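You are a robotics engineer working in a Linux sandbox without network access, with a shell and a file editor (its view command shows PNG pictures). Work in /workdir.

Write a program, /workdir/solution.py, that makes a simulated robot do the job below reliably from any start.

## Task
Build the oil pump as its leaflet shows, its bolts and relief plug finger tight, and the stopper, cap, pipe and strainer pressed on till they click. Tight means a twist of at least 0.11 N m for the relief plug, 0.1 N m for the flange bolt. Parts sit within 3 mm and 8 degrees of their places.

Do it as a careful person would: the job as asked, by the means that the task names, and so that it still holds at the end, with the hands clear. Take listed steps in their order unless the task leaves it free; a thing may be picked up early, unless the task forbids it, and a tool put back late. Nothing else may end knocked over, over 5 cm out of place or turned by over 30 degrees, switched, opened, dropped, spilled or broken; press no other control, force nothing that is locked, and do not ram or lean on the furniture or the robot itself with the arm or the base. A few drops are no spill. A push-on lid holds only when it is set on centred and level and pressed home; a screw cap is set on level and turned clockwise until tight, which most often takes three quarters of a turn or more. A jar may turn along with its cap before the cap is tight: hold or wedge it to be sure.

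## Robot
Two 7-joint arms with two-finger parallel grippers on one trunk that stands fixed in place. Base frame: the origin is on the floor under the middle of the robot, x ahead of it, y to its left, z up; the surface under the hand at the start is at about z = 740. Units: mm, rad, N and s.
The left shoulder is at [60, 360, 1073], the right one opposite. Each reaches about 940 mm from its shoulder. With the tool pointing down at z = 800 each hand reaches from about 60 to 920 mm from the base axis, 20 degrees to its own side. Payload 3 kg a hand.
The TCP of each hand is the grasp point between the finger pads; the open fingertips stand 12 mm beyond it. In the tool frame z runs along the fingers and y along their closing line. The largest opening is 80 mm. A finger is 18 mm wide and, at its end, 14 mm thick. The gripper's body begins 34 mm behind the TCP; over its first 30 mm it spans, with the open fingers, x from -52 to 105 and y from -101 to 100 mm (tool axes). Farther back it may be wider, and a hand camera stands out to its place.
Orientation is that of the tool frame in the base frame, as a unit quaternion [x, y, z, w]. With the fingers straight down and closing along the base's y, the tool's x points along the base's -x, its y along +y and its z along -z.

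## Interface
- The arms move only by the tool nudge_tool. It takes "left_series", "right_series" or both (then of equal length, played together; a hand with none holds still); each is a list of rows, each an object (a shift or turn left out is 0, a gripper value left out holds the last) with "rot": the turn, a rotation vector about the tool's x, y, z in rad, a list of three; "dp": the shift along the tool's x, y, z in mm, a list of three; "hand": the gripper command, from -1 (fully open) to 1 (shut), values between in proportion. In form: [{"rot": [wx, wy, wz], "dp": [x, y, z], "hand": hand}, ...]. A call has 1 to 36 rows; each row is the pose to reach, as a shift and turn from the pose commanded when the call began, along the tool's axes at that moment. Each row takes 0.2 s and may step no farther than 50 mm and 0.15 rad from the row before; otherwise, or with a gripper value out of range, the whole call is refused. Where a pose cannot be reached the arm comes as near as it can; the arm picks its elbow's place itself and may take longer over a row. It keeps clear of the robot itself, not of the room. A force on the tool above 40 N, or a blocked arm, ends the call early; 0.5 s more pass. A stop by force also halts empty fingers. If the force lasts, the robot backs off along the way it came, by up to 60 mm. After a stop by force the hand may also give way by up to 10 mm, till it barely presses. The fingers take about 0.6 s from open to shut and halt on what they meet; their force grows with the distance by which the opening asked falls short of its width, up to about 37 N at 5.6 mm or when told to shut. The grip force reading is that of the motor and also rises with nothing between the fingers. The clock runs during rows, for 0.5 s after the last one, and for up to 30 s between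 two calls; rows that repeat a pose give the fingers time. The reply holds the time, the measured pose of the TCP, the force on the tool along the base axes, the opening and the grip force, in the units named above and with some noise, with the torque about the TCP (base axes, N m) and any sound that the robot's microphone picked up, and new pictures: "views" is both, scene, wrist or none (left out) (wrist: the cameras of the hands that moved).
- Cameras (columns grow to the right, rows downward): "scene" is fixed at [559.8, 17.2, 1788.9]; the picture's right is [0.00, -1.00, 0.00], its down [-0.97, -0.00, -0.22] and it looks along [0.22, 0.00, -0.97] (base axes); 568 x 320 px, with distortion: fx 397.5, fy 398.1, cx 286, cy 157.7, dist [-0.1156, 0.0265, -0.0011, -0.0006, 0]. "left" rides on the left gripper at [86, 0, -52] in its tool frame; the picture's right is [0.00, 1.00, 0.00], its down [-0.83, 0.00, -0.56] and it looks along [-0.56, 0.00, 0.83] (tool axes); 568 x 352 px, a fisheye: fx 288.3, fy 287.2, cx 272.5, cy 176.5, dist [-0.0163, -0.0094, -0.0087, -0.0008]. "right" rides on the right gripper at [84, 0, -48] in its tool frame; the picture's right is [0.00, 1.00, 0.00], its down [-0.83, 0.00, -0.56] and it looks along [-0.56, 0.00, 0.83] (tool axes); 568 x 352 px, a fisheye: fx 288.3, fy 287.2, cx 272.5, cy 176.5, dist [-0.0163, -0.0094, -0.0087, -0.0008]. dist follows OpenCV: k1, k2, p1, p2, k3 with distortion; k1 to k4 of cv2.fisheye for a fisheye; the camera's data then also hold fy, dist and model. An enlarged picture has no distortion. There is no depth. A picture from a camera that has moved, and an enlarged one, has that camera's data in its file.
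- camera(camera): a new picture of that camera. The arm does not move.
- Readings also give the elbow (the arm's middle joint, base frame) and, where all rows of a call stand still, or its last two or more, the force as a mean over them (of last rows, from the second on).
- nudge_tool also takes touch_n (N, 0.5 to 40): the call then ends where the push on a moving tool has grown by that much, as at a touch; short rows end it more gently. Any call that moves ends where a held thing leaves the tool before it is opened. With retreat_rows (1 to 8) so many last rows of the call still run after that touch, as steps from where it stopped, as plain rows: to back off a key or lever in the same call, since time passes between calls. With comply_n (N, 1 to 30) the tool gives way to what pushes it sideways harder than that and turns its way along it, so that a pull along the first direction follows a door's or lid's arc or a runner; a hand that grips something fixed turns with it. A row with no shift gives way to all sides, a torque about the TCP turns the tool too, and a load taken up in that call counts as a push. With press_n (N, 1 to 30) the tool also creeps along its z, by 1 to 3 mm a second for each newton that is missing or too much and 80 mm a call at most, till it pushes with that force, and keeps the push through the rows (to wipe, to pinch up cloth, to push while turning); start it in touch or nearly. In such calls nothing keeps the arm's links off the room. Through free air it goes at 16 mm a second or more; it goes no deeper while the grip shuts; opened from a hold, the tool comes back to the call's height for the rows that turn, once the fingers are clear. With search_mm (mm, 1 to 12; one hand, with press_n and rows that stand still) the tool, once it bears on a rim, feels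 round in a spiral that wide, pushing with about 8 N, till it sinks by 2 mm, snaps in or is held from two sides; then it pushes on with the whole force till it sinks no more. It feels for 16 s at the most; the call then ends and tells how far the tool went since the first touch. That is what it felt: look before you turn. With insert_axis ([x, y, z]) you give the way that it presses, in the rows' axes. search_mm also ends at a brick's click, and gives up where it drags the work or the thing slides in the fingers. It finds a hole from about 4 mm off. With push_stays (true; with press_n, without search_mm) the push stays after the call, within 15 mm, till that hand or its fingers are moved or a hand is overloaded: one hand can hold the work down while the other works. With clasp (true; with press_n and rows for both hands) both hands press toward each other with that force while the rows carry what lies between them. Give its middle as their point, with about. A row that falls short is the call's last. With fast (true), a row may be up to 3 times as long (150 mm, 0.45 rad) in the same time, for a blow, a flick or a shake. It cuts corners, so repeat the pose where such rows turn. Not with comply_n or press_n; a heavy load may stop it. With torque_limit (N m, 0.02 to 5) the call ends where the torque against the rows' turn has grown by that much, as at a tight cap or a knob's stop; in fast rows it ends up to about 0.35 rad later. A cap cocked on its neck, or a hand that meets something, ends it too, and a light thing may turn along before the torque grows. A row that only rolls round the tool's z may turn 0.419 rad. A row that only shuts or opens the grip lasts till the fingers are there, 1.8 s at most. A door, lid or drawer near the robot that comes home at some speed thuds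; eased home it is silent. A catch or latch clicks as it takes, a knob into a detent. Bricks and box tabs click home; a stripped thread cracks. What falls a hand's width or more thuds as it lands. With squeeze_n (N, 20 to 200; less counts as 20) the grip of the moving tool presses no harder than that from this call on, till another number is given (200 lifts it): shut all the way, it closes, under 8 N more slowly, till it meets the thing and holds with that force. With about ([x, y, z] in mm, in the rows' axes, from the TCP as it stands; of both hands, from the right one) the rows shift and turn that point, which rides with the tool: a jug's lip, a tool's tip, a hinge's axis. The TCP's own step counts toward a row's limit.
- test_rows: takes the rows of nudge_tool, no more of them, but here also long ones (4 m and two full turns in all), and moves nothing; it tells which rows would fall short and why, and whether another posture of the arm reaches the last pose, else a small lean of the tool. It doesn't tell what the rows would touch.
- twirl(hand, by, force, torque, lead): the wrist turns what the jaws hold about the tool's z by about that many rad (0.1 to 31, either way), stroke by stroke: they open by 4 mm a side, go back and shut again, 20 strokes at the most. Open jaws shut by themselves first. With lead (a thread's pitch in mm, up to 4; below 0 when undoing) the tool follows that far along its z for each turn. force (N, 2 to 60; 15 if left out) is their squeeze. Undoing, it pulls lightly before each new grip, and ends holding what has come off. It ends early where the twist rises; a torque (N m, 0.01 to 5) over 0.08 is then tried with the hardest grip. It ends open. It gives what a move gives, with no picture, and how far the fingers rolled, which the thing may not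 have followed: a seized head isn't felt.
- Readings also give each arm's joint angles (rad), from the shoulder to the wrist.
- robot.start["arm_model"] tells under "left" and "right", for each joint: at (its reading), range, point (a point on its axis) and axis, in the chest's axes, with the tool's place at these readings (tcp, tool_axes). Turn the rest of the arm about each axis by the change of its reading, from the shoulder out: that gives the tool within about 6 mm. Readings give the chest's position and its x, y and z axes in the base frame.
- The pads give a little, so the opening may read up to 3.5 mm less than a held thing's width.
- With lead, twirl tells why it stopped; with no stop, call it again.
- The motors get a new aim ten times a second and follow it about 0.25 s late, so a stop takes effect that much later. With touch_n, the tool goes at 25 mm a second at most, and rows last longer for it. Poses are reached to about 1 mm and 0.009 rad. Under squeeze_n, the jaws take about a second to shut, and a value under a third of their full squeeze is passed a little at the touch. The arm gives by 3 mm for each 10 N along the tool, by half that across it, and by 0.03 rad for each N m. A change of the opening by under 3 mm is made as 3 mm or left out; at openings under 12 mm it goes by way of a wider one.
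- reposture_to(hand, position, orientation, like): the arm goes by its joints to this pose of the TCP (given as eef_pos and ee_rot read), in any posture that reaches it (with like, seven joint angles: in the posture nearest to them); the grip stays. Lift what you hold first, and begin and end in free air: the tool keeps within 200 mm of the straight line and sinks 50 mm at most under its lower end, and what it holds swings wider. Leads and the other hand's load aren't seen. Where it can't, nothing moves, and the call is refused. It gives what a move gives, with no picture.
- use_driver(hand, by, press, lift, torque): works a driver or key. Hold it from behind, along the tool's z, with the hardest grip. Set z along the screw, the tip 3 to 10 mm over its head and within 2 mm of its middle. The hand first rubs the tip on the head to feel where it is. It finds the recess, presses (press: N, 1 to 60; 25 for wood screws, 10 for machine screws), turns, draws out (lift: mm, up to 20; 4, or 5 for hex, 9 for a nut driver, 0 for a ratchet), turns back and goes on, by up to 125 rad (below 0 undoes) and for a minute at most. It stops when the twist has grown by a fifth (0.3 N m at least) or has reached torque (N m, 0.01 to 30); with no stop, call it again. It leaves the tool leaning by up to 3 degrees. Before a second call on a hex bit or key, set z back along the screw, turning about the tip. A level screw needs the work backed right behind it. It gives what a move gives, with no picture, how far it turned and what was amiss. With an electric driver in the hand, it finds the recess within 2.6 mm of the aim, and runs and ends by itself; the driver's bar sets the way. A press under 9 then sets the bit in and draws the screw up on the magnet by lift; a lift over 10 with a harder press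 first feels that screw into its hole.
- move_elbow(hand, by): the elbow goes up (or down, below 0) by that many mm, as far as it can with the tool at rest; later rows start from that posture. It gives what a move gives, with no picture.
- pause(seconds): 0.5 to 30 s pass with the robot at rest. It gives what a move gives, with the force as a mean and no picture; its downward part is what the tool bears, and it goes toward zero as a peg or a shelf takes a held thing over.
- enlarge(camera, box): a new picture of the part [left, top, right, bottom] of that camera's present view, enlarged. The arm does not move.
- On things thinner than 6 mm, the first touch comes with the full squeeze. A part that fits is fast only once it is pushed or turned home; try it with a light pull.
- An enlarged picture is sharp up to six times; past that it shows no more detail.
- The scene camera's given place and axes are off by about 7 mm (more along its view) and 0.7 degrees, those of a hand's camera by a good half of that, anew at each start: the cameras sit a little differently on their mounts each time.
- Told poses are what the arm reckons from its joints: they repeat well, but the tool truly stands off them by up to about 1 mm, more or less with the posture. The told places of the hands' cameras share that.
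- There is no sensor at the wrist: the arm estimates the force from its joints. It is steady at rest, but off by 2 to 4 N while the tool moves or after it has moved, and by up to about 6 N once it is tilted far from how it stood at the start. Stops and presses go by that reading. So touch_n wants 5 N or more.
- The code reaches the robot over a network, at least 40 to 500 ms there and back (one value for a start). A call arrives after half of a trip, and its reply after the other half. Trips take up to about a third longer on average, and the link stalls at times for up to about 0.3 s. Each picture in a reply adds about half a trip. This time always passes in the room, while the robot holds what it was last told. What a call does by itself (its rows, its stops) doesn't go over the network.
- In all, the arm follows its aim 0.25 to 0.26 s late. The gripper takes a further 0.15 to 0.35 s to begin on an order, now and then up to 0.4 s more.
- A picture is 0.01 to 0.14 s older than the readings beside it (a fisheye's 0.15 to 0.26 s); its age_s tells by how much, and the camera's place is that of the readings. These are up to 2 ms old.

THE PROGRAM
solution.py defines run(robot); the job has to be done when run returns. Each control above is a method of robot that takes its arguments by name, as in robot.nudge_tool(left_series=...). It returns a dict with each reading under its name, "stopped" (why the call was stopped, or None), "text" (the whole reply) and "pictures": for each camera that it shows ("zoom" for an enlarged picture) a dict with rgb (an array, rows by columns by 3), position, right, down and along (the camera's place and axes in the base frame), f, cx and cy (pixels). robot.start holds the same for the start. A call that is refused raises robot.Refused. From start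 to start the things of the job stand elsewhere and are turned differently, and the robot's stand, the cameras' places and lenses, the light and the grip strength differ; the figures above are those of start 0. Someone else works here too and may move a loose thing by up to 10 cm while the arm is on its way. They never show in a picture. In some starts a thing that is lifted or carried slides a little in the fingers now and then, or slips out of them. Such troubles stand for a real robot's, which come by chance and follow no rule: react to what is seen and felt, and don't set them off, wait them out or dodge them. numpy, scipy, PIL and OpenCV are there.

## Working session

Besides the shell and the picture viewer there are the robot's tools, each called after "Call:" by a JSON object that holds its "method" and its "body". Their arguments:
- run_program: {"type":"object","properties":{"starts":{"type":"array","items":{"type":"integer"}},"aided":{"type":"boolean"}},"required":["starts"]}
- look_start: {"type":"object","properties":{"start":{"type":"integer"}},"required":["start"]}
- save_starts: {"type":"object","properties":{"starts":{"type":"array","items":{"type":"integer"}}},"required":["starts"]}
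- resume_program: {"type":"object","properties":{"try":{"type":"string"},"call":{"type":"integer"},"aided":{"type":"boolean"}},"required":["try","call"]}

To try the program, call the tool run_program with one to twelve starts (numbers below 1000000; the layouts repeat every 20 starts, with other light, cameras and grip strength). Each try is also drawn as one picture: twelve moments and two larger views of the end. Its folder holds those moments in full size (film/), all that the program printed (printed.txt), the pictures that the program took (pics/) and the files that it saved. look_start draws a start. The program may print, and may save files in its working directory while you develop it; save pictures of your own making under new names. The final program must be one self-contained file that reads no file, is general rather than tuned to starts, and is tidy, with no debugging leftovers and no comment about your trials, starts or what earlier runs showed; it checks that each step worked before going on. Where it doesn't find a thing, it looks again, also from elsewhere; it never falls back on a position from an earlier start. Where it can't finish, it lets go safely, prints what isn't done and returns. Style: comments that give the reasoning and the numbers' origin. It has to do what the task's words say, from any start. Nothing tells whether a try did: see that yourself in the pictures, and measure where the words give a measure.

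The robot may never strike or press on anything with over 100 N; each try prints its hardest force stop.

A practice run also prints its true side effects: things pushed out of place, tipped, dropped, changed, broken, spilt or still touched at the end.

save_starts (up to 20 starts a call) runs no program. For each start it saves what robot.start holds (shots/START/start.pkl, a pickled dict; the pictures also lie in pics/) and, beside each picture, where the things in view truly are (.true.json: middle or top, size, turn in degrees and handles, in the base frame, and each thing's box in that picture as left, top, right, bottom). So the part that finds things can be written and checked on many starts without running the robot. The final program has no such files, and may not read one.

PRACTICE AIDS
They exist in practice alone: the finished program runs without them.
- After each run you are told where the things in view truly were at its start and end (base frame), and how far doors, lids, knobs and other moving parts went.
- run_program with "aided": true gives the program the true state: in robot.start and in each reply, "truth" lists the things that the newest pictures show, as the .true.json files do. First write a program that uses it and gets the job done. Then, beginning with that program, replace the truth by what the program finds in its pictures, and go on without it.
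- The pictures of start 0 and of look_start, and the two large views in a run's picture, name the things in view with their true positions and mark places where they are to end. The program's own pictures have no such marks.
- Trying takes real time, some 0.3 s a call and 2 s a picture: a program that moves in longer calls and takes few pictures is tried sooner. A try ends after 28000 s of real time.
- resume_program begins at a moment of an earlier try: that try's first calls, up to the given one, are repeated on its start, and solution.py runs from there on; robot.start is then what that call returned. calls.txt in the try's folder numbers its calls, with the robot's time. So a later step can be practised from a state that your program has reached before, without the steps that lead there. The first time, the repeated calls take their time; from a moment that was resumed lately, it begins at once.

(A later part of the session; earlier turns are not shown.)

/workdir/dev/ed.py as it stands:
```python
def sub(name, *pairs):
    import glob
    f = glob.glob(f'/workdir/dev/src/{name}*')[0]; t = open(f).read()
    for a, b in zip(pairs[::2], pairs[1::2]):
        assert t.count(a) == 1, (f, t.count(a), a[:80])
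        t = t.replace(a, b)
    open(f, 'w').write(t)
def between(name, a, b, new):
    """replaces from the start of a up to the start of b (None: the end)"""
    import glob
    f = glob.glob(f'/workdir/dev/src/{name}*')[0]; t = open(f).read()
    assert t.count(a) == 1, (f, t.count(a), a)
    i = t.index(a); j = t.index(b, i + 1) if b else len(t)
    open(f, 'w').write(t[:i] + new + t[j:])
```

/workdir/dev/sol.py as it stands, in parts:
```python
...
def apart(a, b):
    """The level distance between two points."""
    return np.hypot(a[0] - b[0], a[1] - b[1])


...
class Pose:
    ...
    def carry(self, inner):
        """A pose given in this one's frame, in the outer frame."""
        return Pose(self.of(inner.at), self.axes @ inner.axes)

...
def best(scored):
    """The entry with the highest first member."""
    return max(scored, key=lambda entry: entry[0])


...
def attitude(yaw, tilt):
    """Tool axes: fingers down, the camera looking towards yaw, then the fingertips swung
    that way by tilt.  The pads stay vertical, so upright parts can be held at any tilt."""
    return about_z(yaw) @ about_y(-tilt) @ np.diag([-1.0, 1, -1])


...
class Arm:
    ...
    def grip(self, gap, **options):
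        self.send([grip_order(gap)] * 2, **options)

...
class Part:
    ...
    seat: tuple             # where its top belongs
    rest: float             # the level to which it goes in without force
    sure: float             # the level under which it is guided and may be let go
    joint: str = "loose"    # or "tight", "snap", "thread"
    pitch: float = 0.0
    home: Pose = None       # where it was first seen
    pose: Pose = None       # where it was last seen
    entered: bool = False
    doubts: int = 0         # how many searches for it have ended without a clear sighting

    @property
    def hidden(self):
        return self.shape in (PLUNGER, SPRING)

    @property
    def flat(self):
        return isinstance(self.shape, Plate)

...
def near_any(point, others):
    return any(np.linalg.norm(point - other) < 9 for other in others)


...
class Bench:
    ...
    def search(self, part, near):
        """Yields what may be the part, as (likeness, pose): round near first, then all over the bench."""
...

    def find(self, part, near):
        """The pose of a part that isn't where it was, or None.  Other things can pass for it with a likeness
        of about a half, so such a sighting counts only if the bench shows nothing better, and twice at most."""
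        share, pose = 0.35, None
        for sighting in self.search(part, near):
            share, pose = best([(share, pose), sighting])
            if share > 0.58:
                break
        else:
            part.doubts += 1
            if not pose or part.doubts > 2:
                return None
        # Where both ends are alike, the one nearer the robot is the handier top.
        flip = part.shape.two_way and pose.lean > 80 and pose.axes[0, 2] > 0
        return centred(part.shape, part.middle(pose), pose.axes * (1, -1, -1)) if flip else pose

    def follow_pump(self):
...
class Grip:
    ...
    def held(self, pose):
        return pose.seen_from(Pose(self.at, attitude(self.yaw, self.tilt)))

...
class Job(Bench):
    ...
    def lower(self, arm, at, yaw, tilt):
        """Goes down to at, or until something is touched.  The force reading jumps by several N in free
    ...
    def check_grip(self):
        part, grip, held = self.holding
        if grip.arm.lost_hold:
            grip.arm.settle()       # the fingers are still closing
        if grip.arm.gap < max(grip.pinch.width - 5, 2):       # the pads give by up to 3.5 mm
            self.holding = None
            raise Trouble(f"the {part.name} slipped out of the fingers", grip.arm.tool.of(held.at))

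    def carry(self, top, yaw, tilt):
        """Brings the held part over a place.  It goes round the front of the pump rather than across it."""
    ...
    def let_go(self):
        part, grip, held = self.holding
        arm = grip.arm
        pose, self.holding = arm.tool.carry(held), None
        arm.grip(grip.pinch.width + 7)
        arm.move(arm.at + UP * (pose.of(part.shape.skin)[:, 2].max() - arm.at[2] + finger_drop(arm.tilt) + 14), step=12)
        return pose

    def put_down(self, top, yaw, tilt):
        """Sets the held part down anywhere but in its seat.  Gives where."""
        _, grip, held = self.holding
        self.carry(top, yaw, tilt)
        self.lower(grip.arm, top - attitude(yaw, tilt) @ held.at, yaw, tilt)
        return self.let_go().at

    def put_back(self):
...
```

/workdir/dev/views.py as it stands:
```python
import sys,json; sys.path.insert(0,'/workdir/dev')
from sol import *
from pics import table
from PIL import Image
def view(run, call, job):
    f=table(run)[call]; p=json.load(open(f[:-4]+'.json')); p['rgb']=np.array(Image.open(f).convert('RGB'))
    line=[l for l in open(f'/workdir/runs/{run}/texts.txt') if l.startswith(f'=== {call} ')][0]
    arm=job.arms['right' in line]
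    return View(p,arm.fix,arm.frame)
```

```bash
cd /workdir && sed -n 300,600p dev/src/h_job*
```

```text
        arm = grip.arm

        def level():
            return arm.tool.of(held.at)[2]

        for _ in range(2):
            self.carry(top, yaw, tilt)
            at = top - attitude(yaw, tilt) @ held.at - UP * (top[2] == part.rest)
            self.allow_for_slide()
            self.lower(arm, at, yaw, tilt)
            self.check_grip()
            if level() > part.sure and part.shape is not GASKET:
                # It stands on the rim: feel round for the hole.
                arm.send([{}] * 4, press_n=10, search_mm=3, insert_axis=(-UP @ arm.tool.axes).tolist())
                DEBUG("  searched", level(), (arm.at - at)[:2], arm.force, TAIL(arm))
                self.check_grip()
            if part.joint == "tight" and level() < part.sure:
                arm.push(22, down_to=at[2])
            DEBUG("  set in", level(), (arm.at - at)[:2], arm.force, arm.gap)
            if level() < part.sure + 0.5:
                return
            arm.move(arm.at + 12 * UP, step=6)
            self.check_grip()
        raise Trouble(f"the {part.name} won't go in")

    def bring(self, part):
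        """Takes a loose part and enters it in its seat."""
        for arm in self.arms:
            arm.clicked = False
        grip, (top, yaw, tilt), seating = self.plan(part)
        DEBUG(part.name, "plan", 0, grip.arm.side, grip.yaw, grip.tilt, grip.at - grip.pinch.point, grip.pinch.depth, grip.pinch.width, seating, top, yaw, tilt)
        self.tried.append(grip)
        self.take(part, grip)
        arm, held = grip.arm, self.holding[2]
        if not seating:
            raise Trouble(f"the {part.name} had to be laid down for a better grip", self.put_down(top, yaw, tilt))
        self.set_in(top, yaw, tilt)
        if part.shape is PLUG:
            place, yaws = arm.tool.of(held.at), yaw - np.linspace(0, PLUG_START, 7)[1:]
            arm.follow([np.r_[place - attitude(y, tilt) @ held.at, y, tilt] for y in yaws], torque_limit=0.5)
        self.let_go()
        if not (self.inspect(part, arm) or part.shape is GASKET and self.pat_down(part)):
            raise Trouble(f"the {part.name} isn't in its seat", vec(*part.seat))

    def inspect(self, part, arm=None):
        """Looks whether the part is in its seat, through that arm's camera as it stands, else from a better place."""
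        seat = vec(*part.seat)
        part.pose = None
        if part.hidden:
            part.pose = Pose(seat) if self.shows_in_tower(part) else None
        else:
            half = max(30, part.shape.radius + 12)
            part.pose = ((arm and self.gauge(part, arm.zoom(seat, half)))
                         or self.gauge(part, *self.close_views(seat + UP * (part.rest - seat[2]), half, 1)))
        part.entered = part.pose is not None
        return part.entered

    def gauge(self, part, view):
        """The pose of the part on its seat's axis, if the view shows it there and entered."""
        shape, depth = part.shape, min(part.height, part.seat[2])
        spin = (5,) if shape.period else ()
        tip = (3, 4) if shape is GASKET else ()
        guesses = [Pose(vec(*part.seat[:2], z), about_z(yaw)) for z in np.arange(part.seat[2], part.sure + 2, 2)
                   for yaw in (np.arange(0, shape.period, 15) if shape.period and shape.radius < 30 else [0])]
        share, pose = best(fit([view], shape, guess, (2, *spin, *tip), depth) for guess in guesses)
        closer, _ = fit([view], shape, pose, (0, 1, 2, *spin), depth, reaches=(1.2, 0.7, 0.4))     # it has some play
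        DEBUG("  gauge", part.name, share, closer, pose.at[2], wrap(pose.yaw, shape.period or 360), pose.lean, TRUTH(self.arms[0], part, pose))
        return pose if (share > 0.35 or closer > 0.5) and part.in_seat(pose) else None

    def shows_in_tower(self, part):
        """Looks straight down the tower: the part's colour has to show in its bore and not over its rim.
        The bare bore is a dull brown (saturation under 0.4), the plunger a rich one (0.8)."""
        relief, seat = self.relief(), vec(*part.seat)
        options = [(strain(arm, relief, at, yaw, -15, 80)[0], arm, at, yaw)
                   for arm in self.arms for yaw in range(-180, 181, 20)
                   for at in [vec(*TOWER, 160) - attitude(yaw, -15) @ arm.mount.at]]
        _, arm, at, yaw = min(options, key=lambda option: option[0] + 0.1 * apart(option[1].at, seat))
        self.travel(arm, at, yaw, -15, gap=80)
        view = arm.zoom(seat, 16)
        inside, over = (colour_share(view.sample(view.pixels(circle[None, :, :3])), part.shape.colour, 0.5).mean()
                        for circle in (ring(5.4, seat[2], TOWER), ring(10.5, TOWER_TOP, TOWER)))
        DEBUG("  in tower", part.name, inside, over)
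        return inside > 0.15 and over < 0.06

    def press(self, part, top, level, force, gap=0):
        """Presses a point on top of the part down to a level with the fingertips; in the grip it would slide
        from about 20 N on.  Gives the arm, and how far over that level the fingertips were held up."""
        relief, low = self.relief(without=part), vec(*top[:2], level)

        def pressing(yaw, tilt, point):     # a tilted fingertip touches with its edge
            return point - attitude(yaw, tilt) @ (8.5 * (tilt > 0), 0, 12)

        options = [(cost + tilt + 50 * shy + 0.03 * abs(yaw - arm.yaw) + 0.03 * apart(arm.at, top), arm, yaw, tilt)
                   for arm, yaw, tilt in product(self.arms, range(-180, 181, 10), range(0, 22, 3))
                   for cost, shy in [strain(arm, relief, pressing(yaw, tilt, low + UP), yaw, tilt, gap)]]
        _, arm, yaw, tilt = cheapest(options)
        DEBUG("  press", arm.side, yaw, tilt, top, _)
        touch, home = pressing(yaw, tilt, top), pressing(yaw, tilt, low)
        self.travel(arm, touch + 14 * UP, yaw, tilt, gap=gap)
        arm.grip(gap)
        arm.trim(touch + 1.5 * UP, yaw, tilt)
        arm.push(force, down_to=home[2] - 4)
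        felt = arm.at[2] - home[2]
        DEBUG("  pressed", arm.at - home, arm.force, arm.clicked)
        arm.go(touch + 30 * UP, step=10)
        return arm, felt

    def press_home(self, part):
        """Presses a dowel until it is down, or a snap fit until it clicks."""
        seat = vec(*part.seat)
        for force in (32, 45):
            arm, felt = self.press(part, part.pose.at, seat[2], force)
            if not self.inspect(part, arm):
                raise Trouble(f"the {part.name} isn't in its seat", seat)
            proud = part.pose.at[2] - seat[2]
            if part.joint == "tight":       # a dowel has some play, so the picture tells its height only to 2 mm
                proud = max(felt, proud - 2)
            if arm.clicked if part.joint == "snap" else proud < 1:
                return
        if proud > (0.5 if part.joint == "snap" else 2):
            raise Trouble(f"the {part.name} doesn't go home")

    def pat_down(self, gasket):
        """An end of the gasket may stay hanging on the tip of its dowel, at a slant of 5 degrees.
        A light touch on both sides of that dowel frees it.  Gives whether it then lies in its seat."""
        seat = vec(*gasket.seat)
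        view, = self.close_views(seat + 5 * UP, GASKET.radius + 12, 1)
        share, pose = best(fit([view], GASKET, Pose(seat + dz * UP), (2, 3, 4, 5)) for dz in (0, 2, 4, 6))
        DEBUG("  hanging", share, pose.at, pose.lean, pose.leans_to, pose.yaw)
        if share < 0.35 or pose.lean > 8 or abs(pose.yaw) > 2:
            return False
        hole = max((pose.of((*hole, 0)) for hole in DOWEL_HOLES), key=lambda point: point[2])
        arm, _ = self.press(gasket, hole, seat[2], 8, gap=14)
        return self.inspect(gasket, arm)

    def tighten(self, part):
        """Runs a plug or bolt down in strokes of the wrist, with a look at its head before each.  It is tight
        when it is down on its seat and its corners prise the fingers apart instead of following them:
        that takes the grip (27 N or more) times the length of a flat (7.5 mm or more), so 0.2 N m."""
        seat = vec(*part.seat)
        arm, lean = self.wrist_for(part)
        bearing, bite = arm.bearing(seat), 7 - lean / 8
        to_grip = -UP * bite / 2 - attitude(bearing, lean)[:, 2] * (12 - bite / 2)
        latest = bearing + (90 if arm.outward > 0 else 180)     # any farther back, the elbow would swing
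        self.travel(arm, part.pose.at + to_grip + 16 * UP, bearing, lean, gap=part.width + 5)
        DEBUG("  tighten", arm.side, lean)
        left_at, stopped, prised = part.pose.yaw, None, False
        for _ in range(22):
            head = self.read_head(arm, part, latest)
            lagged = abs(wrap(head.yaw - left_at, 60)) > 7
            final = (stopped or lagged) and head.at[2] < seat[2] + part.pitch
            first = bearing + 45 if final else latest
            arm.roll(first - (first - head.yaw) % 60)           # the pads have to meet two flats
            at = head.at + to_grip
            arm.shift(at - arm.at, 2)
            if apart(arm.at, at) > 0.6:
                arm.shift(0.7 * (at - arm.at))
            arm.grip(0, squeeze_n=200)
            DEBUG("  shut", final, arm.at - at, arm.gap, arm.yaw, arm.force)
            if final:
                stopped, prised = None, self.snug(arm)
            else:       # 210 degrees is no multiple of 60, so a head that stays behind shows it
                stopped = arm.roll(arm.yaw - 210, sink=part.pitch * 210 / 360, torque_limit=0.3)
            left_at = arm.yaw
            DEBUG("  stroke", arm.yaw, arm.gap, arm.force, arm.reply[arm.side + "_torque"], arm.reply[arm.side + "_joint angles"][6], bool(stopped), TAIL(arm))
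            arm.grip(part.width + 5)        # any wider, a finger's crank would graze the long shaft
            arm.shift(at + 16 * UP - arm.at, 2)
            if prised:
                break
        arm.roll(bearing)
        DEBUG("  end", self.read_head(arm, part, bearing + 30).yaw)
        if not prised:
            raise Trouble(f"the {part.name} doesn't come down tight")

    def wrist_for(self, part):
        """The arm to turn a head with, and its lean: one bolt is out of reach for an upright tool,
        and a hand that leans the wrong way would sweep into the long shaft."""
        relief, seat, options = self.relief(without=part), vec(*part.seat), []
        for arm, lean in product(self.arms, range(16)):
            bearing = arm.bearing(seat)
            axes = attitude(bearing, lean)
            if arm.reaches(seat - 6 * axes[:, 2], bearing, lean, 6):
                rise = max(relief.rise(Pose(seat - 6 * axes[:, 2], axes @ about_z(roll)).of(hand_points(13)), 0)
                           for roll in range(0, 360, 15))
                options.append((lean + 3 * max(0, rise + 1) + 0.01 * apart(arm.shoulder, seat), arm, lean))
        if not options:
            raise Trouble(f"no hand reaches the {part.name}")
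        return cheapest(options)[1:]

    def read_head(self, arm, part, latest):
        """Measures a head from just above it; a shaft may hide it from one side."""
        for back in (30, 90, 150):
            arm.roll(latest - back)
            head = self.gauge(part, arm.zoom(vec(*part.seat), 30))
            if head:
                part.pose = head
                return head
        raise Trouble(f"the {part.name} isn't in its seat", vec(*part.seat))

    def snug(self, arm):
        """Turns on in steps so small that the pads never slip over the corners, which could drag the head back.
        Gives whether the fingers were prised apart: on a bolt 0.9 mm mean a lag of 13 degrees."""
        shut = arm.gap
        for _ in range(6):
            arm.roll(arm.yaw - 12)
            DEBUG("    snug", arm.yaw, arm.gap, arm.reply[arm.side + "_torque"], TAIL(arm))
            if arm.gap > shut + 0.9:
                return True
        return False

    def retrieve(self, part, near):
        """Finds out where the part is after something has gone wrong."""
        if self.holding:
            near = self.put_back()
        elif near is None:
            near = part.pose.at if part.pose else vec(*part.seat)
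        part.pose, part.entered = None, False
        self.follow_pump()
        if not (apart(near, part.seat) < 30 and self.inspect(part)):
            part.pose = self.find(part, near)
            part.entered = part.pose is not None and part.in_seat(part.pose)

    def mount(self, part):
        """Puts one part in for good, fetching it anew whenever something goes wrong."""
        trouble = None if part.pose else Trouble(f"the {part.name} isn't in the kit")
        self.tried = []
        for _ in range(14):
            try:
                if trouble:
                    self.retrieve(part, trouble.near)
                    if not part.pose:
                        break
                if not part.entered:
                    self.bring(part)
                if part.joint == "thread":
                    self.tighten(part)
                elif part.joint == "tight" or part.joint == "snap" and not any(arm.clicked for arm in self.arms):
                    self.press_home(part)
                part.pose = Pose(vec(*part.seat), about_z(part.pose.yaw))       # truer than a picture tells it
                return
            except Trouble as caught:
                trouble = caught
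                print(f"Trying again: {trouble}.")
                DEBUG("LOST", str(trouble), trouble.near)
        raise trouble if part.pose else Trouble(f"the {part.name} is nowhere to be seen")

    def clear_hands(self):
        """Puts back what is still held, or else sets it down where it is, and takes both hands away."""
        with suppress(Trouble):
            if self.holding:
                self.put_back()
        if self.holding:
            arm = self.holding[1].arm
            arm.move(vec(*arm.at[:2], MAT), step=10, touch_n=10)
            self.let_go()
        for arm in self.arms:
            try:
                arm.park()
            except Trouble as trouble:
                print(f"While clearing the hands: {trouble}.")


def run(robot):
    job, done = Job(robot), 0
    try:
        job.survey()
        for part in job.parts:
            job.mount(part)
            done += 1
        print("The pump is built.")
    except Exception as trouble:        # whatever has gone wrong, the hands have to end empty and clear
        print(f"Stopped: {trouble}.  Not done: {', '.join(part.name for part in job.parts[done:])}.")
    job.clear_hands()
```

```bash
cd /workdir && grep -n -i "force stop\|hardest\|side effect" runs/030_start94/out.txt runs/030_start94/printed.txt | head; grep -n "LOST\|FAILED\|INJECT" runs/030_start98/out.txt | cut -c1-160; echo; grep -n "LOST\|FAILED\|INJECT\|STOP" runs/030_start94/out.txt | cut -c1-200; grep -n -i "stopped" runs/030_start94/calls.txt | cut -c1-260 | head -20
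```

```text
137:[223 386s] LOST the relief plug slipped out of the fingers [ -5.  344.7  -1.4]
146:[255 424s] LOST the relief plug slipped out of the fingers [ -5.4 345.9  -2.2]
155:[291 477s] LOST the relief plug slipped out of the fingers [-93.9  72.9  17.7]
174:[497 973s] LOST the relief plug had to be laid down for a better grip [-105.1  111.5  -38.8]
181:[568 1165s] FAILED relief plug  near):

170:[281 533s] INJECT gasket [ 3.  -2.1  0. ] 2.31
171:[284 537s] LOST the gasket slipped out of the fingers [ 3.2 -2.4 92.7]
182:[328 617s] LOST the gasket had to be laid down for a better grip [ -85.7 -219.4  -27.6]
202:[387 744s] INJECT cover [ 0.2 -0.  98.1] [ 0.5 -0.8 98.5]
203:[389 753s] LOST the cover slipped out of the fingers [  0.9  -0.6 120.6]
214:[428 864s] LOST the cover had to be laid down for a better grip [-131.7   -0.3  -22. ]
221:[571 1314s] FAILED cover  near):
```

```bash
cd /workdir && cat dev/src/a_head* dev/src/d_arm* | cut -c1-130; cat dev/r_all.py; cat dev/final.sh
```

```text
"""Builds the gear oil pump in the leaflet's order.

All lengths are in mm, angles in degrees, forces in N.  The kit's dimensions
were measured on enlarged pictures; where things stand is always taken from
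the hand cameras, which are first calibrated on the pump body.
"""
import re
from contextlib import suppress
from dataclasses import dataclass, field, replace
from functools import lru_cache
from itertools import product

import cv2
import numpy as np
from scipy.ndimage import maximum_filter1d
from scipy.optimize import least_squares
from scipy.spatial import ConvexHull
from scipy.spatial.transform import Rotation

UP = np.array([0.0, 0.0, 1.0])


class Trouble(Exception):
    """A step went wrong; the message says how.  If a part has gone astray, near is where it last was."""

    def __init__(self, message, near=None):
        super().__init__(message)
        self.near = near


def vec(*values):
    return np.array(values, float)


def unit(v):
    return v / np.maximum(np.linalg.norm(v, axis=-1, keepdims=True), 1e-9)


def about_z(deg):
    c, s = np.cos(np.radians(deg)), np.sin(np.radians(deg))
    return np.array([[c, -s, 0], [s, c, 0], [0, 0, 1]])


def about_y(deg):
    c, s = np.cos(np.radians(deg)), np.sin(np.radians(deg))
    return np.array([[c, 0, s], [0, 1, 0], [-s, 0, c]])


def heading(deg):
    return about_z(deg)[:, 0]


def apart(a, b):
    """The level distance between two points."""
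    return np.hypot(a[0] - b[0], a[1] - b[1])


def wrap(deg, period=360.0):
    return (deg + period / 2) % period - period / 2


@dataclass
class Pose:
    """Where a thing is: the middle of its top, and its axes."""
    at: np.ndarray
    axes: np.ndarray = field(default_factory=lambda: np.eye(3))

    def of(self, points):
        return np.asarray(points, float) @ self.axes.T + self.at

    def local(self, points):
        return (np.asarray(points, float) - self.at) @ self.axes

    def carry(self, inner):
        """A pose given in this one's frame, in the outer frame."""
        return Pose(self.of(inner.at), self.axes @ inner.axes)

    def seen_from(self, frame):
        return Pose(frame.local(self.at), frame.axes.T @ self.axes)

    def shifted(self, way):
        return Pose(self.at + way, self.axes)

    def moved(self, step):
        """Shifted by step[:3] and turned by step[3:] (rad) in base axes."""
        return Pose(self.at + step[:3], Rotation.from_rotvec(step[3:]).as_matrix() @ self.axes)

    @property
    def yaw(self):
        return np.degrees(np.arctan2(self.axes[1, 0], self.axes[0, 0]))

    @property
    def lean(self):
        return np.degrees(np.arccos(np.clip(self.axes[2, 2], -1, 1)))

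    @property
    def leans_to(self):
        return np.degrees(np.arctan2(self.axes[1, 2], self.axes[0, 2]))


# ------------------------------------------------------------------ arms

def attitude(yaw, tilt):
    """Tool axes: fingers down, the camera looking towards yaw, then the fingertips swung
    that way by tilt.  The pads stay vertical, so upright parts can be held at any tilt."""
    return about_z(yaw) @ about_y(-tilt) @ np.diag([-1.0, 1, -1])


def finger_drop(tilt):
    """How far the lowest corner of a finger (12 beyond the TCP, 18 wide) lies under the TCP."""
    return 12 * np.cos(np.radians(tilt)) + 9 * abs(np.sin(np.radians(tilt)))


def grip_order(gap):
    return {} if gap is None else dict(hand=float(np.clip(1 - gap / 40, -1, 1)))


class Arm:
    """One arm with its camera.  It reckons in the base frame at first, and after its calibration in
    the pump's frame as its own joints and camera measure it, which takes out their steady errors."""

    def __init__(self, robot, side):
        self.robot, self.side = robot, side
        self.outward = 1 if side == "left" else -1
        model = robot.start["arm_model"][side]
        shoulder, elbow, wrist, last = np.array(model["point"])[[1, 3, 5, 6]]
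        self.shoulder = shoulder + robot.start["chest position"]
        self.stretch = np.linalg.norm(elbow - shoulder) + np.linalg.norm(wrist - elbow)
        self.wrist_aside = np.linalg.norm(np.cross(wrist - last, model["axis"][6]))
        self.wrist_back = abs((wrist - model["tcp"]) @ model["axis"][6])
        self.frame, self.fix = Pose(np.zeros(3)), np.zeros(6)
        self.clicked, self.settled = False, True
        self.read(robot.start)
        self.wide = robot.start["pictures"][side]
        self.mount = View(self.wide, self.fix, self.frame).told.seen_from(self.tool)

    def rebase(self, frame):
        self.frame, self.shoulder = frame, frame.local(self.frame.of(self.shoulder))
        self.read(self.reply)

    def read(self, reply):
        def get(name):
            return np.array(reply[f"{self.side}_{name}"], float)
        self.tool = Pose(get("eef_pos"), Rotation.from_quat(get("ee_rot")).as_matrix()).seen_from(self.frame)
        self.gap, self.force, axes = float(get("finger_gap")), get("wrist_force") @ self.frame.axes, self.tool.axes
        # The last joint tells which way round the hand has come to its yaw.
        rough = self.bearing(self.at) + self.outward * np.degrees(get("joint angles")[6])
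        self.yaw = rough + wrap(np.degrees(np.arctan2(-axes[0, 1], axes[1, 1])) - rough)
        self.tilt = np.degrees(np.arctan2(axes[:, 2] @ heading(self.yaw), -axes[2, 2]))
        self.clicked |= bool(re.search("heard.*(snap|click)", reply.get("text", "")))
        self.reply = reply
        return reply

    @property
    def at(self):
        return self.tool.at.copy()

    @property
    def lost_hold(self):
        return "left the tool" in self.reply.get("text", "")

    def bearing(self, point):
        return np.degrees(np.arctan2(*(point - self.shoulder)[1::-1]))

    def spare_reach(self, at, yaw, tilt):
        """How far the arm is from being stretched."""
        along = attitude(yaw, tilt)[:, 2]
        v = at - self.wrist_back * along - self.shoulder
        return self.stretch - np.hypot(np.linalg.norm(np.cross(v, along)) - self.wrist_aside, v @ along)

    def reaches(self, at, yaw, tilt, spare):
        """Whether there is that much reach to spare, and 15 degrees of the last joint's range."""
        return -105 < self.outward * (self.bearing(at) - yaw) < 190 and self.spare_reach(at, yaw, tilt) > spare

    def drawn_back(self, at, yaw, tilt, spare):
        """The place at, drawn towards the shoulder if that is needed to have so much reach to spare."""
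        return at - heading(self.bearing(at)) * max(0, spare - self.spare_reach(at, yaw, tilt))

    def send(self, rows, **options):
        self.settled = False
        try:
            return self.read(self.robot.nudge_tool(**{f"{self.side}_series": rows}, **options))
        except self.robot.Refused as refusal:
            raise Trouble(f"a move of the {self.side} hand was refused ({refusal})") from None

    def turn_to(self, yaw, tilt):
        return Rotation.from_matrix(self.tool.axes.T @ attitude(yaw, tilt)).as_rotvec()

    def follow(self, stations, gap=None, step=40, **options):
        """Moves through stations (x, y, z, yaw, tilt) at step mm a row.  Gives why it was stopped, or None."""
        path = [np.r_[self.at, self.yaw, self.tilt]]
        for station in stations:
            way = station - path[-1]
            count = int(max(np.linalg.norm(way[:3]) / step, np.hypot(*way[3:]) / 8.2)) + 1     # 0.15 rad a row
            path += list(np.linspace(path[-1], station, count + 1)[1:])
        # Twenty rows to a call keep its turn under half a circle, where a rotation vector is unambiguous.
        for chunk in np.array_split(path[1:], (len(path) + 18) // 20):
            rows = [dict(dp=self.tool.local(p[:3]).tolist(), rot=self.turn_to(*p[3:]).tolist(), **grip_order(gap))
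                    for p in chunk]
            first = np.array(rows[0]["rot"])        # longer than planned if the tool stands askew
            lead_in = np.linspace(0, 1, int(np.linalg.norm(first) / 0.149) + 2)[1:-1]
            reply = self.send([dict(rot=(share * first).tolist()) for share in lead_in] + rows, **options)
            if reply["stopped"] or "out of reach" in reply["text"]:
                break
        return reply["stopped"]

    def move(self, at, yaw=None, tilt=None, **options):
        return self.follow([np.r_[at, self.yaw if yaw is None else yaw, self.tilt if tilt is None else tilt]],
                           **options)

    def go(self, at, yaw=None, tilt=None, **options):
        """A straight move through free air that has to arrive."""
        for _ in range(2):
            stopped = self.move(at, yaw, tilt, **options)
            if not stopped and np.linalg.norm(self.at - at) < 6:
                return
        raise Trouble(f"the {self.side} hand didn't get to {np.round(at)}: {stopped or 'out of reach'}")

    def park(self, aside=300):
        """Goes up, then at least so far aside, where it hinders neither the other arm nor its camera's view."""
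        x, y, z = self.frame.of(self.at)
        if abs(x - 620) > 10 or y * self.outward < aside - 10 or z < 950:
            rest = self.frame.local(vec(620, aside * self.outward, 960))
            self.go(vec(*self.at[:2], max(self.at[2], rest[2] - 30)))
            self.go(rest, -self.frame.yaw, 0, gap=80)

    def shift(self, way, count=1, **options):
        """Shifts the tool's aim, whatever load holds the tool itself off it."""
        return self.send([dict(dp=(share * way @ self.tool.axes).tolist())
                          for share in np.linspace(0, 1, count + 1)[1:]], **options)["stopped"]

    def roll(self, yaw, sink=0.0, **options):
        """Rolls about the tool's own axis, at the 0.419 rad a row that this allows, and sinks along it."""
        turn = np.radians(self.yaw - yaw)
        return self.send([dict(rot=[0, 0, share * turn], dp=[0, 0, share * sink])
                          for share in np.linspace(0, 1, int(abs(turn) / 0.418) + 2)[1:]], **options)["stopped"]

    def trim(self, at, yaw, tilt, tolerance=0.45):
        """Small corrections until the tool stands within the tolerance.  Friction in the joints
        leaves it some 0.3 mm off its aim at random, so only part of each error is taken up."""
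        for attempt in range(4):
            miss, turn = at - self.at, self.turn_to(yaw, tilt)
            if np.hypot(*miss[:2]) < tolerance + 0.08 * attempt and abs(miss[2]) < 1 and np.linalg.norm(turn) < 0.01:
                return
            gain = 0.9 if np.linalg.norm(miss) > 1.5 else 0.6
            self.send([dict(dp=(gain * miss @ self.tool.axes).tolist(), rot=(0.6 * turn).tolist())])

    def grip(self, gap, **options):
        self.send([grip_order(gap)] * 2, **options)

    def push(self, force, down_to):
        """Presses straight down in small steps until there is a click, the force is reached or the TCP is
        down to that height, then takes the load off.  The arm gives outward as well as upward (0.12 mm/N),
        which would cock a pin in its hole, so each step also draws back and takes up any side force."""
        start, idle, outward = self.at, self.force, heading(self.bearing(self.at))
        aim = start
        for _ in range(24):
            load = self.force - idle
            DEBUG("    push", self.at - start, load)
            if self.clicked or load[2] > force or self.at[2] < down_to:
                break
            step = vec(*(0.7 * (start - self.at + 0.15 * load) - 0.45 * outward)[:2], -1.8)
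            aim = aim + step
            if self.shift(step):
                return          # stopped by force: the robot gives way by itself
        self.shift(self.at - aim, 2)

    def settle(self):
        """The arm follows its aim 0.25 s late and a picture is up to 0.26 s older than its
        camera's told place, so the half second at the end of a move isn't enough."""
        if not self.settled:
            self.read(self.robot.pause(seconds=0.5))
        self.settled = True

    def look(self):
        self.settle()
        return View(self.robot.camera(camera=self.side)["pictures"][self.side], self.fix, self.frame)

    def zoom(self, point, half):
        """An enlarged picture of what lies within half (mm) of point."""
        self.settle()
        local = self.tool.carry(self.mount).carry(Pose(np.zeros(3)).moved(self.fix)).local(point)
        size = np.array(self.wide["rgb"].shape[1::-1])
        reach = np.clip(self.wide["f"] * half / np.linalg.norm(local), 30, 170)
        middle = np.clip(lens(self.wide, local), reach, size - reach)
        box = [int(v) for v in (*(middle - reach), *(middle + reach))]
        return View(self.robot.enlarge(camera=self.side, box=box)["pictures"]["zoom"], self.fix, self.frame)


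def run(robot): dev_run(robot)
#!/bin/bash
# clean build: dev/src without the DEBUG lines
cd /workdir; cat dev/src/*.py | grep -v '^\s*DEBUG(' > ${1:-solution.py}
python3 -c "import ast,sys;ast.parse(open('${1:-solution.py}').read())"; grep -n 'DEBUG\|TRUTH\|TAIL' ${1:-solution.py}; awk 'length>120{print FILENAME": "FNR": "length}' ${1:-solution.py}; wc -l ${1:-solution.py}
```

```bash
cd /workdir && sed -n 128,157p runs/030_start98/out.txt | cut -c1-170; echo; grep -n -i "force" runs/030_start94/calls.txt | cut -c1-200 | head -5; sed -n 160,200p runs/030_start94/out.txt | cut -c1-170; cat dev/tx.py
```

```text
[209 370s]   pressed [-0.2 -0.   0.5] [0.1 0.  2.8] False
[212 373s]   gauge dowel 2 0.87 0.89 12.02 0.0 0.0 T[ 0.4 -0.1 -0.5] 0 -176.0
[213 374s] state 4
[213 375s] relief plug plan 0 left 0.31 15 [0.  0.  4.4] 9.5 19 True [  0.  -96.   40.5] 0 15.0
[216 378s]   glance 0.93 [ 0.8 -0.1  0. ]
[219 380s]   glance 0.79 [ 1.9 -0.1  0. ]
[219 380s]   both 0.92 [ 0.3 -0.1  0.6] -0.26 T[0.2 0.1 0.4] 0 -90.0
[220 380s]   lower 8 False [-0.5  0.1  0.1] [-0.4  0.6  1.5] 27.7
[221 383s]   grip [-0.4  0.1 -0.1] 18.1 [-0.4  0.7  1.4]
[223 386s] LOST the relief plug slipped out of the fingers [ -5.  344.7  -1.4]
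[226 390s]   pump 0.76 [-0.   0.2  0. ] 0.05
[245 411s]   examined 0.62 [ -5.4 347.6 -18. ] 0.0 0.88 [ -5.3 345.1 -21.4] 0.0 -92.89 True T[ 0.6 -0.2  0.5] 0 -87.0
[245 411s] relief plug plan 0 left 3.36 15 [0.  0.  4.4] 9.5 19 True [  0.  -96.   40.5] 0 15.0
[248 416s]   glance 0.94 [0.2 0.1 0. ]
[251 418s]   glance 0.84 [ 0.  -0.2  0. ]
[251 418s]   both 0.89 [0.1 0.  0.1] -0.02 T[ 0.5 -0.3  0.4] 0 -87.0
[252 419s]   lower 8 False [-0.2  0.6 -0.6] [-0.8 -0.5  1.7] 27.5
[253 421s]   grip [-0.2  0.3 -0.3] 18.1 [-0.5 -1.6  1.4]
[255 424s] LOST the relief plug slipped out of the fingers [ -5.4 345.9  -2.2]
[258 427s]   pump 0.74 [0.  0.3 0. ] 0.07
[277 458s]   examined 0.58 [ -5.3 347.  -18. ] 0.0 0.89 [ -4.8 344.7 -21.6] 0.0 -135.5 True T[0.1 0.2 0.6] 0 -91.0
[277 459s] relief plug plan 0 left -60.65 18 [0.  0.  4.7] 9.5 19 True [  0.  -96.   40.5] -10 18.0
[281 465s]   glance 0.92 [ 0.  -0.2  0. ]
[284 466s]   glance 0.91 [ 0.6 -1.1  0. ]
[284 467s]   both 0.88 [-0.1  0.1  0.4] 0.07 T[0.2 0.1 0.2] 0 -91.0
[285 467s]   lower 8 False [-0.5 -0.1  0.4] [-1.5 -0.4  1.8] 27.9
[286 470s]   grip [-0.6  0.   0.3] 18.1 [-1.5 -0.4  1.7]
[291 477s] LOST the relief plug slipped out of the fingers [-93.9  72.9  17.7]
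[294 480s]   pump 0.76 [-0.   0.3  0. ] 0.05
[312 518s]   examined 0.45 [-93.9  72.9 -30. ] 0.0 0.0 [-95.7  77.3 -49.7] 22.57 -139.96 False T[-1.9 46.1 21. ] 92 60.0

[262 500s]   lower 8 True [-0.2 -0.3  1.5] [ 1.7 -0.9 -0.7] 17.9
[262 500s]   set in 40.95 [-0.2 -0.3] [ 1.7 -0.9 -0.7] 17.9
[267 511s]   gauge relief plug 0.78 0.87 40.84 13.03 0.0 T[1.1 0.5 0.9] 0 -138.0
[268 511s] state 7
[268 512s] gasket plan 0 right 89.93 12 [0.  0.  6.6] 7.0 38 True [0. 0. 9.] 90.0 12.0
[273 517s]   glance 0.96 [0.9 0.7 0. ]
[276 519s]   glance 0.73 [1.2 1.2 0. ]
[276 519s]   both 0.84 [0.9 0.6 0.4] 0.1 T[-0.1  0.1  0.2] 0 -90.0
[277 520s]   lower 8 False [-0.3 -0.6  0.3] [-0.8 -0.8 -1.4] 47.2
[278 523s]   grip [-0.3 -0.6  0.1] 37.4 [-0.7 -0.8 -1.4]
[281 533s] INJECT gasket [ 3.  -2.1  0. ] 2.31
[284 537s] LOST the gasket slipped out of the fingers [ 3.2 -2.4 92.7]
[287 541s]   pump 0.16 [ 49.2 -97.1   0. ] 5.47
[290 543s]   gauge gasket 0.25 0.27 0.22 0.14 1.23 T[ 5.5 -1.5 13.5] 13 -89.0
[310 586s]   examined 0.71 [ 5.8 -2.3 12.9] 12.59 0.74 [ 5.3 -1.7 12.7] 12.49 0.06 True T[0.5 0.2 1. ] 13 -89.0
[310 587s] gasket plan 0 right 90.0 12 [0.  0.  2.5] 11.11 38 False [ -85.6 -218.7  -28.4] 88.68 12
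[315 593s]   glance 0.81 [ 0.1 -0.2  0. ]
[318 596s]   glance 0.82 [-0.  -0.2  0. ]
[318 596s]   both 0.81 [ 0.1 -0.1 -0.2] 0.01 T[-0.2 -0.3  0. ] 13 -89.0
[320 598s]   lower 8 False [-0.3 -0.6  0.7] [ 0.2 -0.6 -0.6] 46.0
[321 601s]   grip [-0.1 -0.5  0.2] 36.3 [-1.   0.2 -2.7]
[326 614s]   lower 8 False [-0.2 -0.7  0.6] [ 0.   0.3 -0.6] 36.3
[328 617s] LOST the gasket had to be laid down for a better grip [ -85.7 -219.4  -27.6]
[333 622s]   pump 0.7 [0.3 0.3 0. ] -0.08
[353 666s]   examined 0.96 [ -85.8 -219.9  -39.6] 0.2 0.93 [ -85.9 -218.8  -39.9] 0.0 15.36 True T[ 1.8 -0.2  1.7] 0 -90.0
[353 667s] gasket plan 0 right 90.35 12 [0.  0.  6.6] 7.0 38 True [0. 0. 9.] 90.0 12.0
[356 671s]   glance 0.96 [-0.   0.3  0. ]
[359 674s]   glance 0.82 [0.1 0.4 0. ]
[359 674s]   both 0.92 [-0.1  0.2  0.2] 0.02 T[-0.1 -0.4  0.3] 0 -90.0
[360 675s]   lower 8 False [-0.7  0.4 -0.3] [-2.2  1.3  0.1] 46.4
[363 680s]   grip [-0.8  0.5 -0. ] 37.4 [-0.8  1.9 -1.8]
[367 691s]   in hand 0.69 -0.2 37.4 T[-0.  -0.5 -0.6] 0 -90.0
[368 697s]   lower 8 False [ 0.  -0.1  0.6] [-1.3 -2.2 -1.2] 37.1
[368 697s]   set in 8.54 [ 0.  -0.1] [-1.3 -2.2 -1.2] 37.1
[372 704s]   gauge gasket 0.76 0.8 2.25 -0.11 0.32 T[0.5 0.5 1.5] 0 -90.0
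[373 705s] state 8
[373 705s] cover plan 0 right -0.73 15 [0.  0.  1.9] 12.0 60 True [ 0.  0. 28.] -0.0 15.0
[377 709s]   glance 0.72 [1.3 0.4 0. ]
[380 712s]   glance 0.62 [1.6 0.4 0. ]
[380 712s]   both 0.76 [1.  0.4 0.3] 0.75 T[-0.   0.2  0.2] 0 -90.0
[381 713s]   lower 8 False [0.3 0.6 0.3] [-0.4 -0.2 -0.4] 69.0
# usage: tx.py RUN a b [side] : compact listing of calls a..b
import sys,glob,re
run=glob.glob(f'/workdir/runs/{sys.argv[1]}*')[0]; a,b=int(sys.argv[2]),int(sys.argv[3])
for blk in open(run+'/texts.txt').read().split('=== ')[1:]:
    L=blk.strip().split('\n'); n=int(L[0].split()[0])
    if not a<=n<=b or ' enlarge' in L[0] or ' camera' in L[0] or (' pause' in L[0] and 'heard' not in blk): continue
    side='right' if 'right_series' in L[0] else 'left'
    g=lambda k:next((l.split(': ',1)[1] for l in L if l.startswith(k)),'')
    rest=[l for l in L[1:] if not re.match(r'(left|right)[_ ]|clock|chest|stops so far',l)]
    print(re.sub(r"'insert_axis': \[[^]]*\]|nudge_tool|_series|[{}']",'',L[0]),g('clock'),g(side+'_eef_pos'),g(side+'_ee_rot') if len(sys.argv)>4 else '','F',g(side+'_wrist_force'),'T',g(side+'_torque'),'gap',g(side+'_finger_gap'),' '.join(rest)[:330])
```

```bash
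cd /workdir && python3 dev/tx.py 030_start94 326 334 | cut -c1-420; python3 dev/tx.py 030_start94 359 365 | cut -c1-420; grep -n -i "force on the tool\|exceed\|above 40" runs/030_start94/texts.txt | cut -c1-300 | head
```

```text
326  right: 6, touch_n: 8 525.8 [662.7, -168.0, 783.4]  F [0.0, 0.3, -0.6] T [0.0, 0.22, 0.19] gap 36.3 
327  right: 2 527.3 [662.7, -168.0, 783.5]  F [-0.7, 0.7, -1.1] T [0.05, 0.1, 0.21] gap 45.2 
328  right: 3 528.9 [662.0, -168.1, 811.6]  F [-2.5, 1.4, -1.6] T [-0.01, -0.17, -0.01] gap 45.2 
329  right: 3 530.5 [662.2, -168.5, 930.1]  F [-1.4, -0.1, -2.2] T [0.12, -0.1, -0.02] gap 45.2 
330  right: 11 533.6 [619.7, -299.5, 959.6]  F [-1.4, 0.7, -1.8] T [-0.14, -0.05, 0.18] gap 80.0 
331  left: 16 537.7 [766.8, 56.6, 947.8]  F [1.3, -0.6, 0.9] T [0.05, 0.25, 0.08] gap 79.6 
334  left: 1 541.1 [766.9, 57.0, 948.1]  F [0.9, -0.2, 1.0] T [0.04, 0.27, 0.13] gap 79.6 
360  right: 4, touch_n: 8 588.5 [661.1, -169.0, 767.8]  F [-2.2, 1.3, 0.1] T [-0.3, -0.07, 0.06] gap 46.4 
361  right: 1 589.6 [662.5, -170.2, 767.9]  F [-2.0, 1.7, -1.3] T [-0.1, -0.02, 0.06] gap 46.4 
362  right: 1 590.7 [661.0, -168.9, 768.1]  F [-0.9, 1.9, -1.9] T [-0.03, -0.08, 0.05] gap 46.4 
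363  right: 2, squeeze_n: 20 592.8 [661.0, -168.9, 768.1]  F [-0.8, 1.9, -1.8] T [-0.03, -0.09, 0.05] gap 37.4 
364  right: 3 594.3 [661.6, -169.6, 788.2]  F [-1.6, 0.5, -2.7] T [0.08, -0.02, 0.0] gap 37.4 
365  right: 16 598.5 [747.7, 50.4, 881.1]  F [0.4, -1.0, -1.4] T [0.0, 0.09, 0.07] gap 37.4 
3105:stopped in row 1 (left hand): the force on the tool passed its limit at 42 N (the readings are from after the stop); the commanded pose is now the measured one
4559:stopped in row 3 (left hand): the force on the tool changed by as much as was asked; the commanded pose now lies on the row's line, as far along as the tool got
```

```bash
cd /workdir && sed -n 3070,3125p runs/030_start94/texts.txt | grep -v "^right\|chest\|elbow\|joint" | cut -c1-200; n=$(head -3105 runs/030_start94/texts.txt | grep "^=== " | tail -1); echo $n; sed -n 60,125p runs/030_start94/out.txt | cut -c1-130
```

```text
=== 189 nudge_tool {'left_series': 1}
clock: 296.3
left_eef_pos: [786.9, -4.9, 825.0]
left_ee_rot: [0.259, 0.964, -0.016, 0.059]
left_wrist_force: [-3.4, -6.1, 5.7]
left_torque: [-0.09, 0.29, 0.28]
left_finger_gap: 7.0
left_grip_force: 0.5
stops so far: 1, the hardest at 42 N
stopped in row 1 (left hand): the force on the tool passed its limit at 42 N (the readings are from after the stop); the commanded pose is now the measured one
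=== 190 nudge_tool {'left_series': 4}
clock: 297.9
left_eef_pos: [784.5, -5.7, 854.3]
left_ee_rot: [0.259, 0.964, -0.015, 0.06]
left_wrist_force: [1.9, -1.4, -1.1]
left_torque: [0.36, 0.24, -0.01]
left_finger_gap: 0.0
left_grip_force: 0.0
=== 189 nudge_tool {'left_series': 1}
[120 211s]   glance 0.93 [ 1.2 -0.1  0. ]
[120 211s]   both 0.93 [0.1 0.1 0.6] 0.0 T[0.3 0.8 0.6] 0 -90.0
[121 212s]   lower 8 False [ 0.2  0.2 -0.5] [ 2.5 -2.1 -0.6] 17.2
[122 214s]   grip [ 0.2  0.2 -0.3] 6.6 [ 2.7 -2.  -0.5]
[128 224s]   in hand 0.67 0.47 6.6 T[0.5 0.5 1.9] 1 -150.0
[129 226s]   lower 8 False [ 0.2 -0.1  3.8] [ 2.5 -0.8  6.6] 6.6
[129 226s]     push [0. 0. 0.] [0. 0. 0.]
[130 229s]     push [0. 0. 0.] [-0.8  0.3  2.3]
[131 232s]     push [ 0.   0.  -0.4] [-2.2  0.7  4.5]
[132 235s]     push [-0.4 -0.2 -1.4] [ 0.1 -1.3  5.4]
[133 238s]     push [-0.4 -0.3 -2.1] [-0.6 -1.3  6.8]
[134 240s]     push [-0.4 -0.3 -2.2] [-1.  -2.7  9.1]
[135 244s]     push [-0.3 -0.  -3.5] [-0.5 -2.5  9.4]
[136 247s]     push [-0.2 -0.  -4.3] [ 1.  -2.4 10.4]
[137 250s]   set in 13.5 [ 0.1 -0.2] [ 2.4 -1.9  6.8] 6.6
[141 256s]   gauge dowel 1 0.94 0.92 13.73 0.0 0.0 T[0.8 0.5 0.5] 1 -150.0
[141 256s]   press left -30 6 [  0.  -51.   13.7] 4.2
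[146 260s]     push [0. 0. 0.] [0. 0. 0.]
[147 261s]     push [ 0.1  0.  -0.2] [ 0.6 -0.1  1. ]
[148 264s]     push [-0.1  0.2 -0.2] [ 3.3 -2.3  3.5]
[149 267s]     push [ 0.3  0.  -0.3] [-0.6  0.4  7.4]
[150 270s]     push [ 0.2  0.  -0.3] [ 1.6 -1.6  8.4]
[151 273s]     push [-0.   0.3 -0.4] [ 2.7 -1.2 10.8]
[152 276s]     push [-0.   0.3 -0.4] [ 1.   0.8 13.9]
[153 279s]     push [ 0.1  0.1 -1.6] [ 0.2  1.9 14.9]
[154 281s]     push [-0.1  0.3 -2.2] [ 2.7 -1.6 16.1]
[155 284s]     push [-0.   0.3 -2.2] [-1.1 -0.3 19.2]
[156 287s]     push [-0.   0.3 -2.2] [ 1.2 -0.6 20.6]
[157 290s]     push [-0.   0.3 -2.2] [-0.4  0.2 23.4]
[158 293s]     push [-0.   0.2 -2.2] [ 1.5  0.  26.2]
[159 296s]     push [-0.   0.1 -2.3] [-0.4  0.9 29.2]
[160 299s]     push [-0.1  0.1 -2.3] [ 2.3  0.3 30.1]
[161 302s]     push [-0.1 -0.  -2.3] [ 0.6  1.  33.2]
[162 305s]   pressed [0.1 0.7 1.1] [ 0.5 -1.4  1.3] False
[165 309s]   gauge dowel 1 0.94 0.94 12.41 0.0 0.0 T[ 0.8  0.5 -0.2] 0 -150.0
[165 309s]   press left -30 6 [  0.  -51.   12.4] 3.53
[171 312s]     push [0. 0. 0.] [0. 0. 0.]
[172 313s]     push [-0.3 -0.  -2.3] [ 1.2 -0.2 -0.1]
[173 315s]     push [-0.2 -0.  -2.5] [ 0.6 -0.3  1.7]
[174 317s]     push [-0.3 -0.  -2.6] [ 2.3 -0.2  4.9]
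[175 320s]     push [-0.3  0.1 -2.6] [ 2.  -1.7  7.5]
[176 323s]     push [-0.3  0.1 -2.6] [ 0.8 -0.9 10.2]
[177 326s]     push [-0.3  0.1 -2.6] [-0.4 -0.4 12.1]
[178 331s]     push [-0.2 -0.  -2.7] [-1.5 -0.1 14.9]
[179 334s]     push [-0.1 -0.1 -2.8] [-3.2  0.8 18.3]
[180 337s]     push [-0.2 -0.  -2.8] [-1.2 -0.8 20.4]
[181 341s]     push [-0.3 -0.  -2.8] [-1.2 -1.  21.5]
[182 344s]     push [-0.4  0.1 -2.8] [ 0.4 -1.1 24. ]
[183 347s]     push [-0.4  0.1 -2.8] [-0.8 -0.5 26.9]
[184 350s]     push [-0.4  0.2 -2.8] [-2.5  0.4 29.9]
[185 353s]     push [-0.1  0.3 -2.9] [-4.5  1.4 33.1]
[186 356s]     push [-0.2  0.3 -2.9] [-1.6  0.7 33.8]
[187 359s]     push [-0.2  0.3 -2.9] [ 0.1  0.5 36.5]
[188 363s]     push [-0.2  0.3 -2.9] [-1.8  1.4 39.2]
[189 366s]   pressed [1.5 0.3 0.4] [-3.4 -6.1  5.7] False
[192 370s]   gauge dowel 1 0.4 0.93 12.37 0.0 0.0 T[0.8 0.5 0.9] 3 -150.0
[193 371s] state 3
[193 371s] dowel 2 plan 0 left 0.0 4 [0.  0.  4.6] 8.0 8 True [ 0. 51. 15.] -90 4.0
[197 376s]   glance 0.95 [ 0.7 -0.3  0. ]
[200 378s]   glance 0.99 [ 1.  -0.4  0. ]
[200 378s]   both 0.95 [ 0.4 -0.4  0.4] 0.0 T[-0.1  1.   0.8] 0 -90.0
[201 379s]   lower 8 False [0.1 0.5 0.5] [ 1.2 -0.7  0.9] 17.2
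[202 381s]   grip [0.  0.5 0.6] 6.6 [ 1.2 -0.6  1. ]
[209 392s]   in hand 0.64 0.57 6.6 T[0.7 1.3 1.3] 1 180.0
[210 394s]   lower 8 False [ 0.2 -1.   3.4] [ 0.3 -1.3  4.8] 6.6
[210 394s]     push [0. 0. 0.] [0. 0. 0.]
```

```bash
cd /workdir && cp -r dev/src dev/src_030 && cat > /tmp/e.py <<'EOF'
import sys; sys.path.insert(0,'/workdir/dev')
from ed import *
between('g', '    def find(self, part, near):', '        # Where both ends are alike', '''    def find(self, part, near):
        """The pose of a part that isn't where it was, or None.  Other things can pass for it with a likeness of
        about a half, so such a sighting counts only where a hand has left the part, or if the bench shows nothing
        better; then the nearer one goes first, unless it has been tried before."""
        doubtful = []
        for share, pose in self.search(part, near):
            if share > (0.4 if near_any(pose.at, part.left_at) else 0.58):
                break
            if share > 0.35:
                doubtful.append((share - apart(pose.at, near) / 2000 - 0.1 * near_any(pose.at, part.doubts), pose))
        else:
            if not doubtful or len(part.doubts) == 3:
                return None
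            _, pose = best(doubtful)
            part.doubts.append(pose.at)
''')
sub('f', '''    doubts: int = 0         # how many searches for it have ended without a clear sighting
''', '''    left_at: list = field(default_factory=list)     # where a hand has laid it down
    doubts: list = field(default_factory=list)      # where searches for it have ended without a clear sighting
''')
sub('h', '''        _, grip, held = self.holding
        self.carry(top, yaw, tilt)
        self.lower(grip.arm, top - attitude(yaw, tilt) @ held.at, yaw, tilt)
        return self.let_go().at
''', '''        part, grip, held = self.holding
        self.carry(top, yaw, tilt)
        self.lower(grip.arm, top - attitude(yaw, tilt) @ held.at, yaw, tilt)
        part.left_at.append(self.let_go().at)
        return part.left_at[-1]
''')
EOF
cat dev/ed.py; python3 /tmp/e.py; diff -r dev/src_030 dev/src; grep -n "doubts" dev/dbg.py dev/views.py dev/mock.py
```

```text
def sub(name, *pairs):
    import glob
    f = glob.glob(f'/workdir/dev/src/{name}*')[0]; t = open(f).read()
    for a, b in zip(pairs[::2], pairs[1::2]):
        assert t.count(a) == 1, (f, t.count(a), a[:80])
        t = t.replace(a, b)
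    open(f, 'w').write(t)
def between(name, a, b, new):
    """replaces from the start of a up to the start of b (None: the end)"""
    import glob
    f = glob.glob(f'/workdir/dev/src/{name}*')[0]; t = open(f).read()
    assert t.count(a) == 1, (f, t.count(a), a)
    i = t.index(a); j = t.index(b, i + 1) if b else len(t)
    open(f, 'w').write(t[:i] + new + t[j:])
diff -r dev/src_030/f_kit.py dev/src/f_kit.py
20c20,21
<     doubts: int = 0         # how many searches for it have ended without a clear sighting
---
>     left_at: list = field(default_factory=list)     # where a hand has laid it down
>     doubts: list = field(default_factory=list)      # where searches for it have ended without a clear sighting
diff -r dev/src_030/g_bench.py dev/src/g_bench.py
264,269c264,269
<         """The pose of a part that isn't where it was, or None.  Other things can pass for it with a likeness
<         of about a half, so such a sighting counts only if the bench shows nothing better, and twice at most."""
<         share, pose = 0.35, None
<         for sighting in self.search(part, near):
<             share, pose = best([(share, pose), sighting])
<             if share > 0.58:
---
>         """The pose of a part that isn't where it was, or None.  Other things can pass for it with a likeness of
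>         about a half, so such a sighting counts only where a hand has left the part, or if the bench shows nothing
>         better; then the nearer one goes first, unless it has been tried before."""
>         doubtful = []
>         for share, pose in self.search(part, near):
>             if share > (0.4 if near_any(pose.at, part.left_at) else 0.58):
270a271,272
>             if share > 0.35:
>                 doubtful.append((share - apart(pose.at, near) / 2000 - 0.1 * near_any(pose.at, part.doubts), pose))
272,273c274
<             part.doubts += 1
<             if not pose or part.doubts > 2:
---
>             if not doubtful or len(part.doubts) == 3:
274a276,277
>             _, pose = best(doubtful)
>             part.doubts.append(pose.at)
diff -r dev/src_030/h_job.py dev/src/h_job.py
276c276
<         _, grip, held = self.holding
---
>         part, grip, held = self.holding
279c279,280
<         return self.let_go().at
---
>         part.left_at.append(self.let_go().at)
>         return part.left_at[-1]
```

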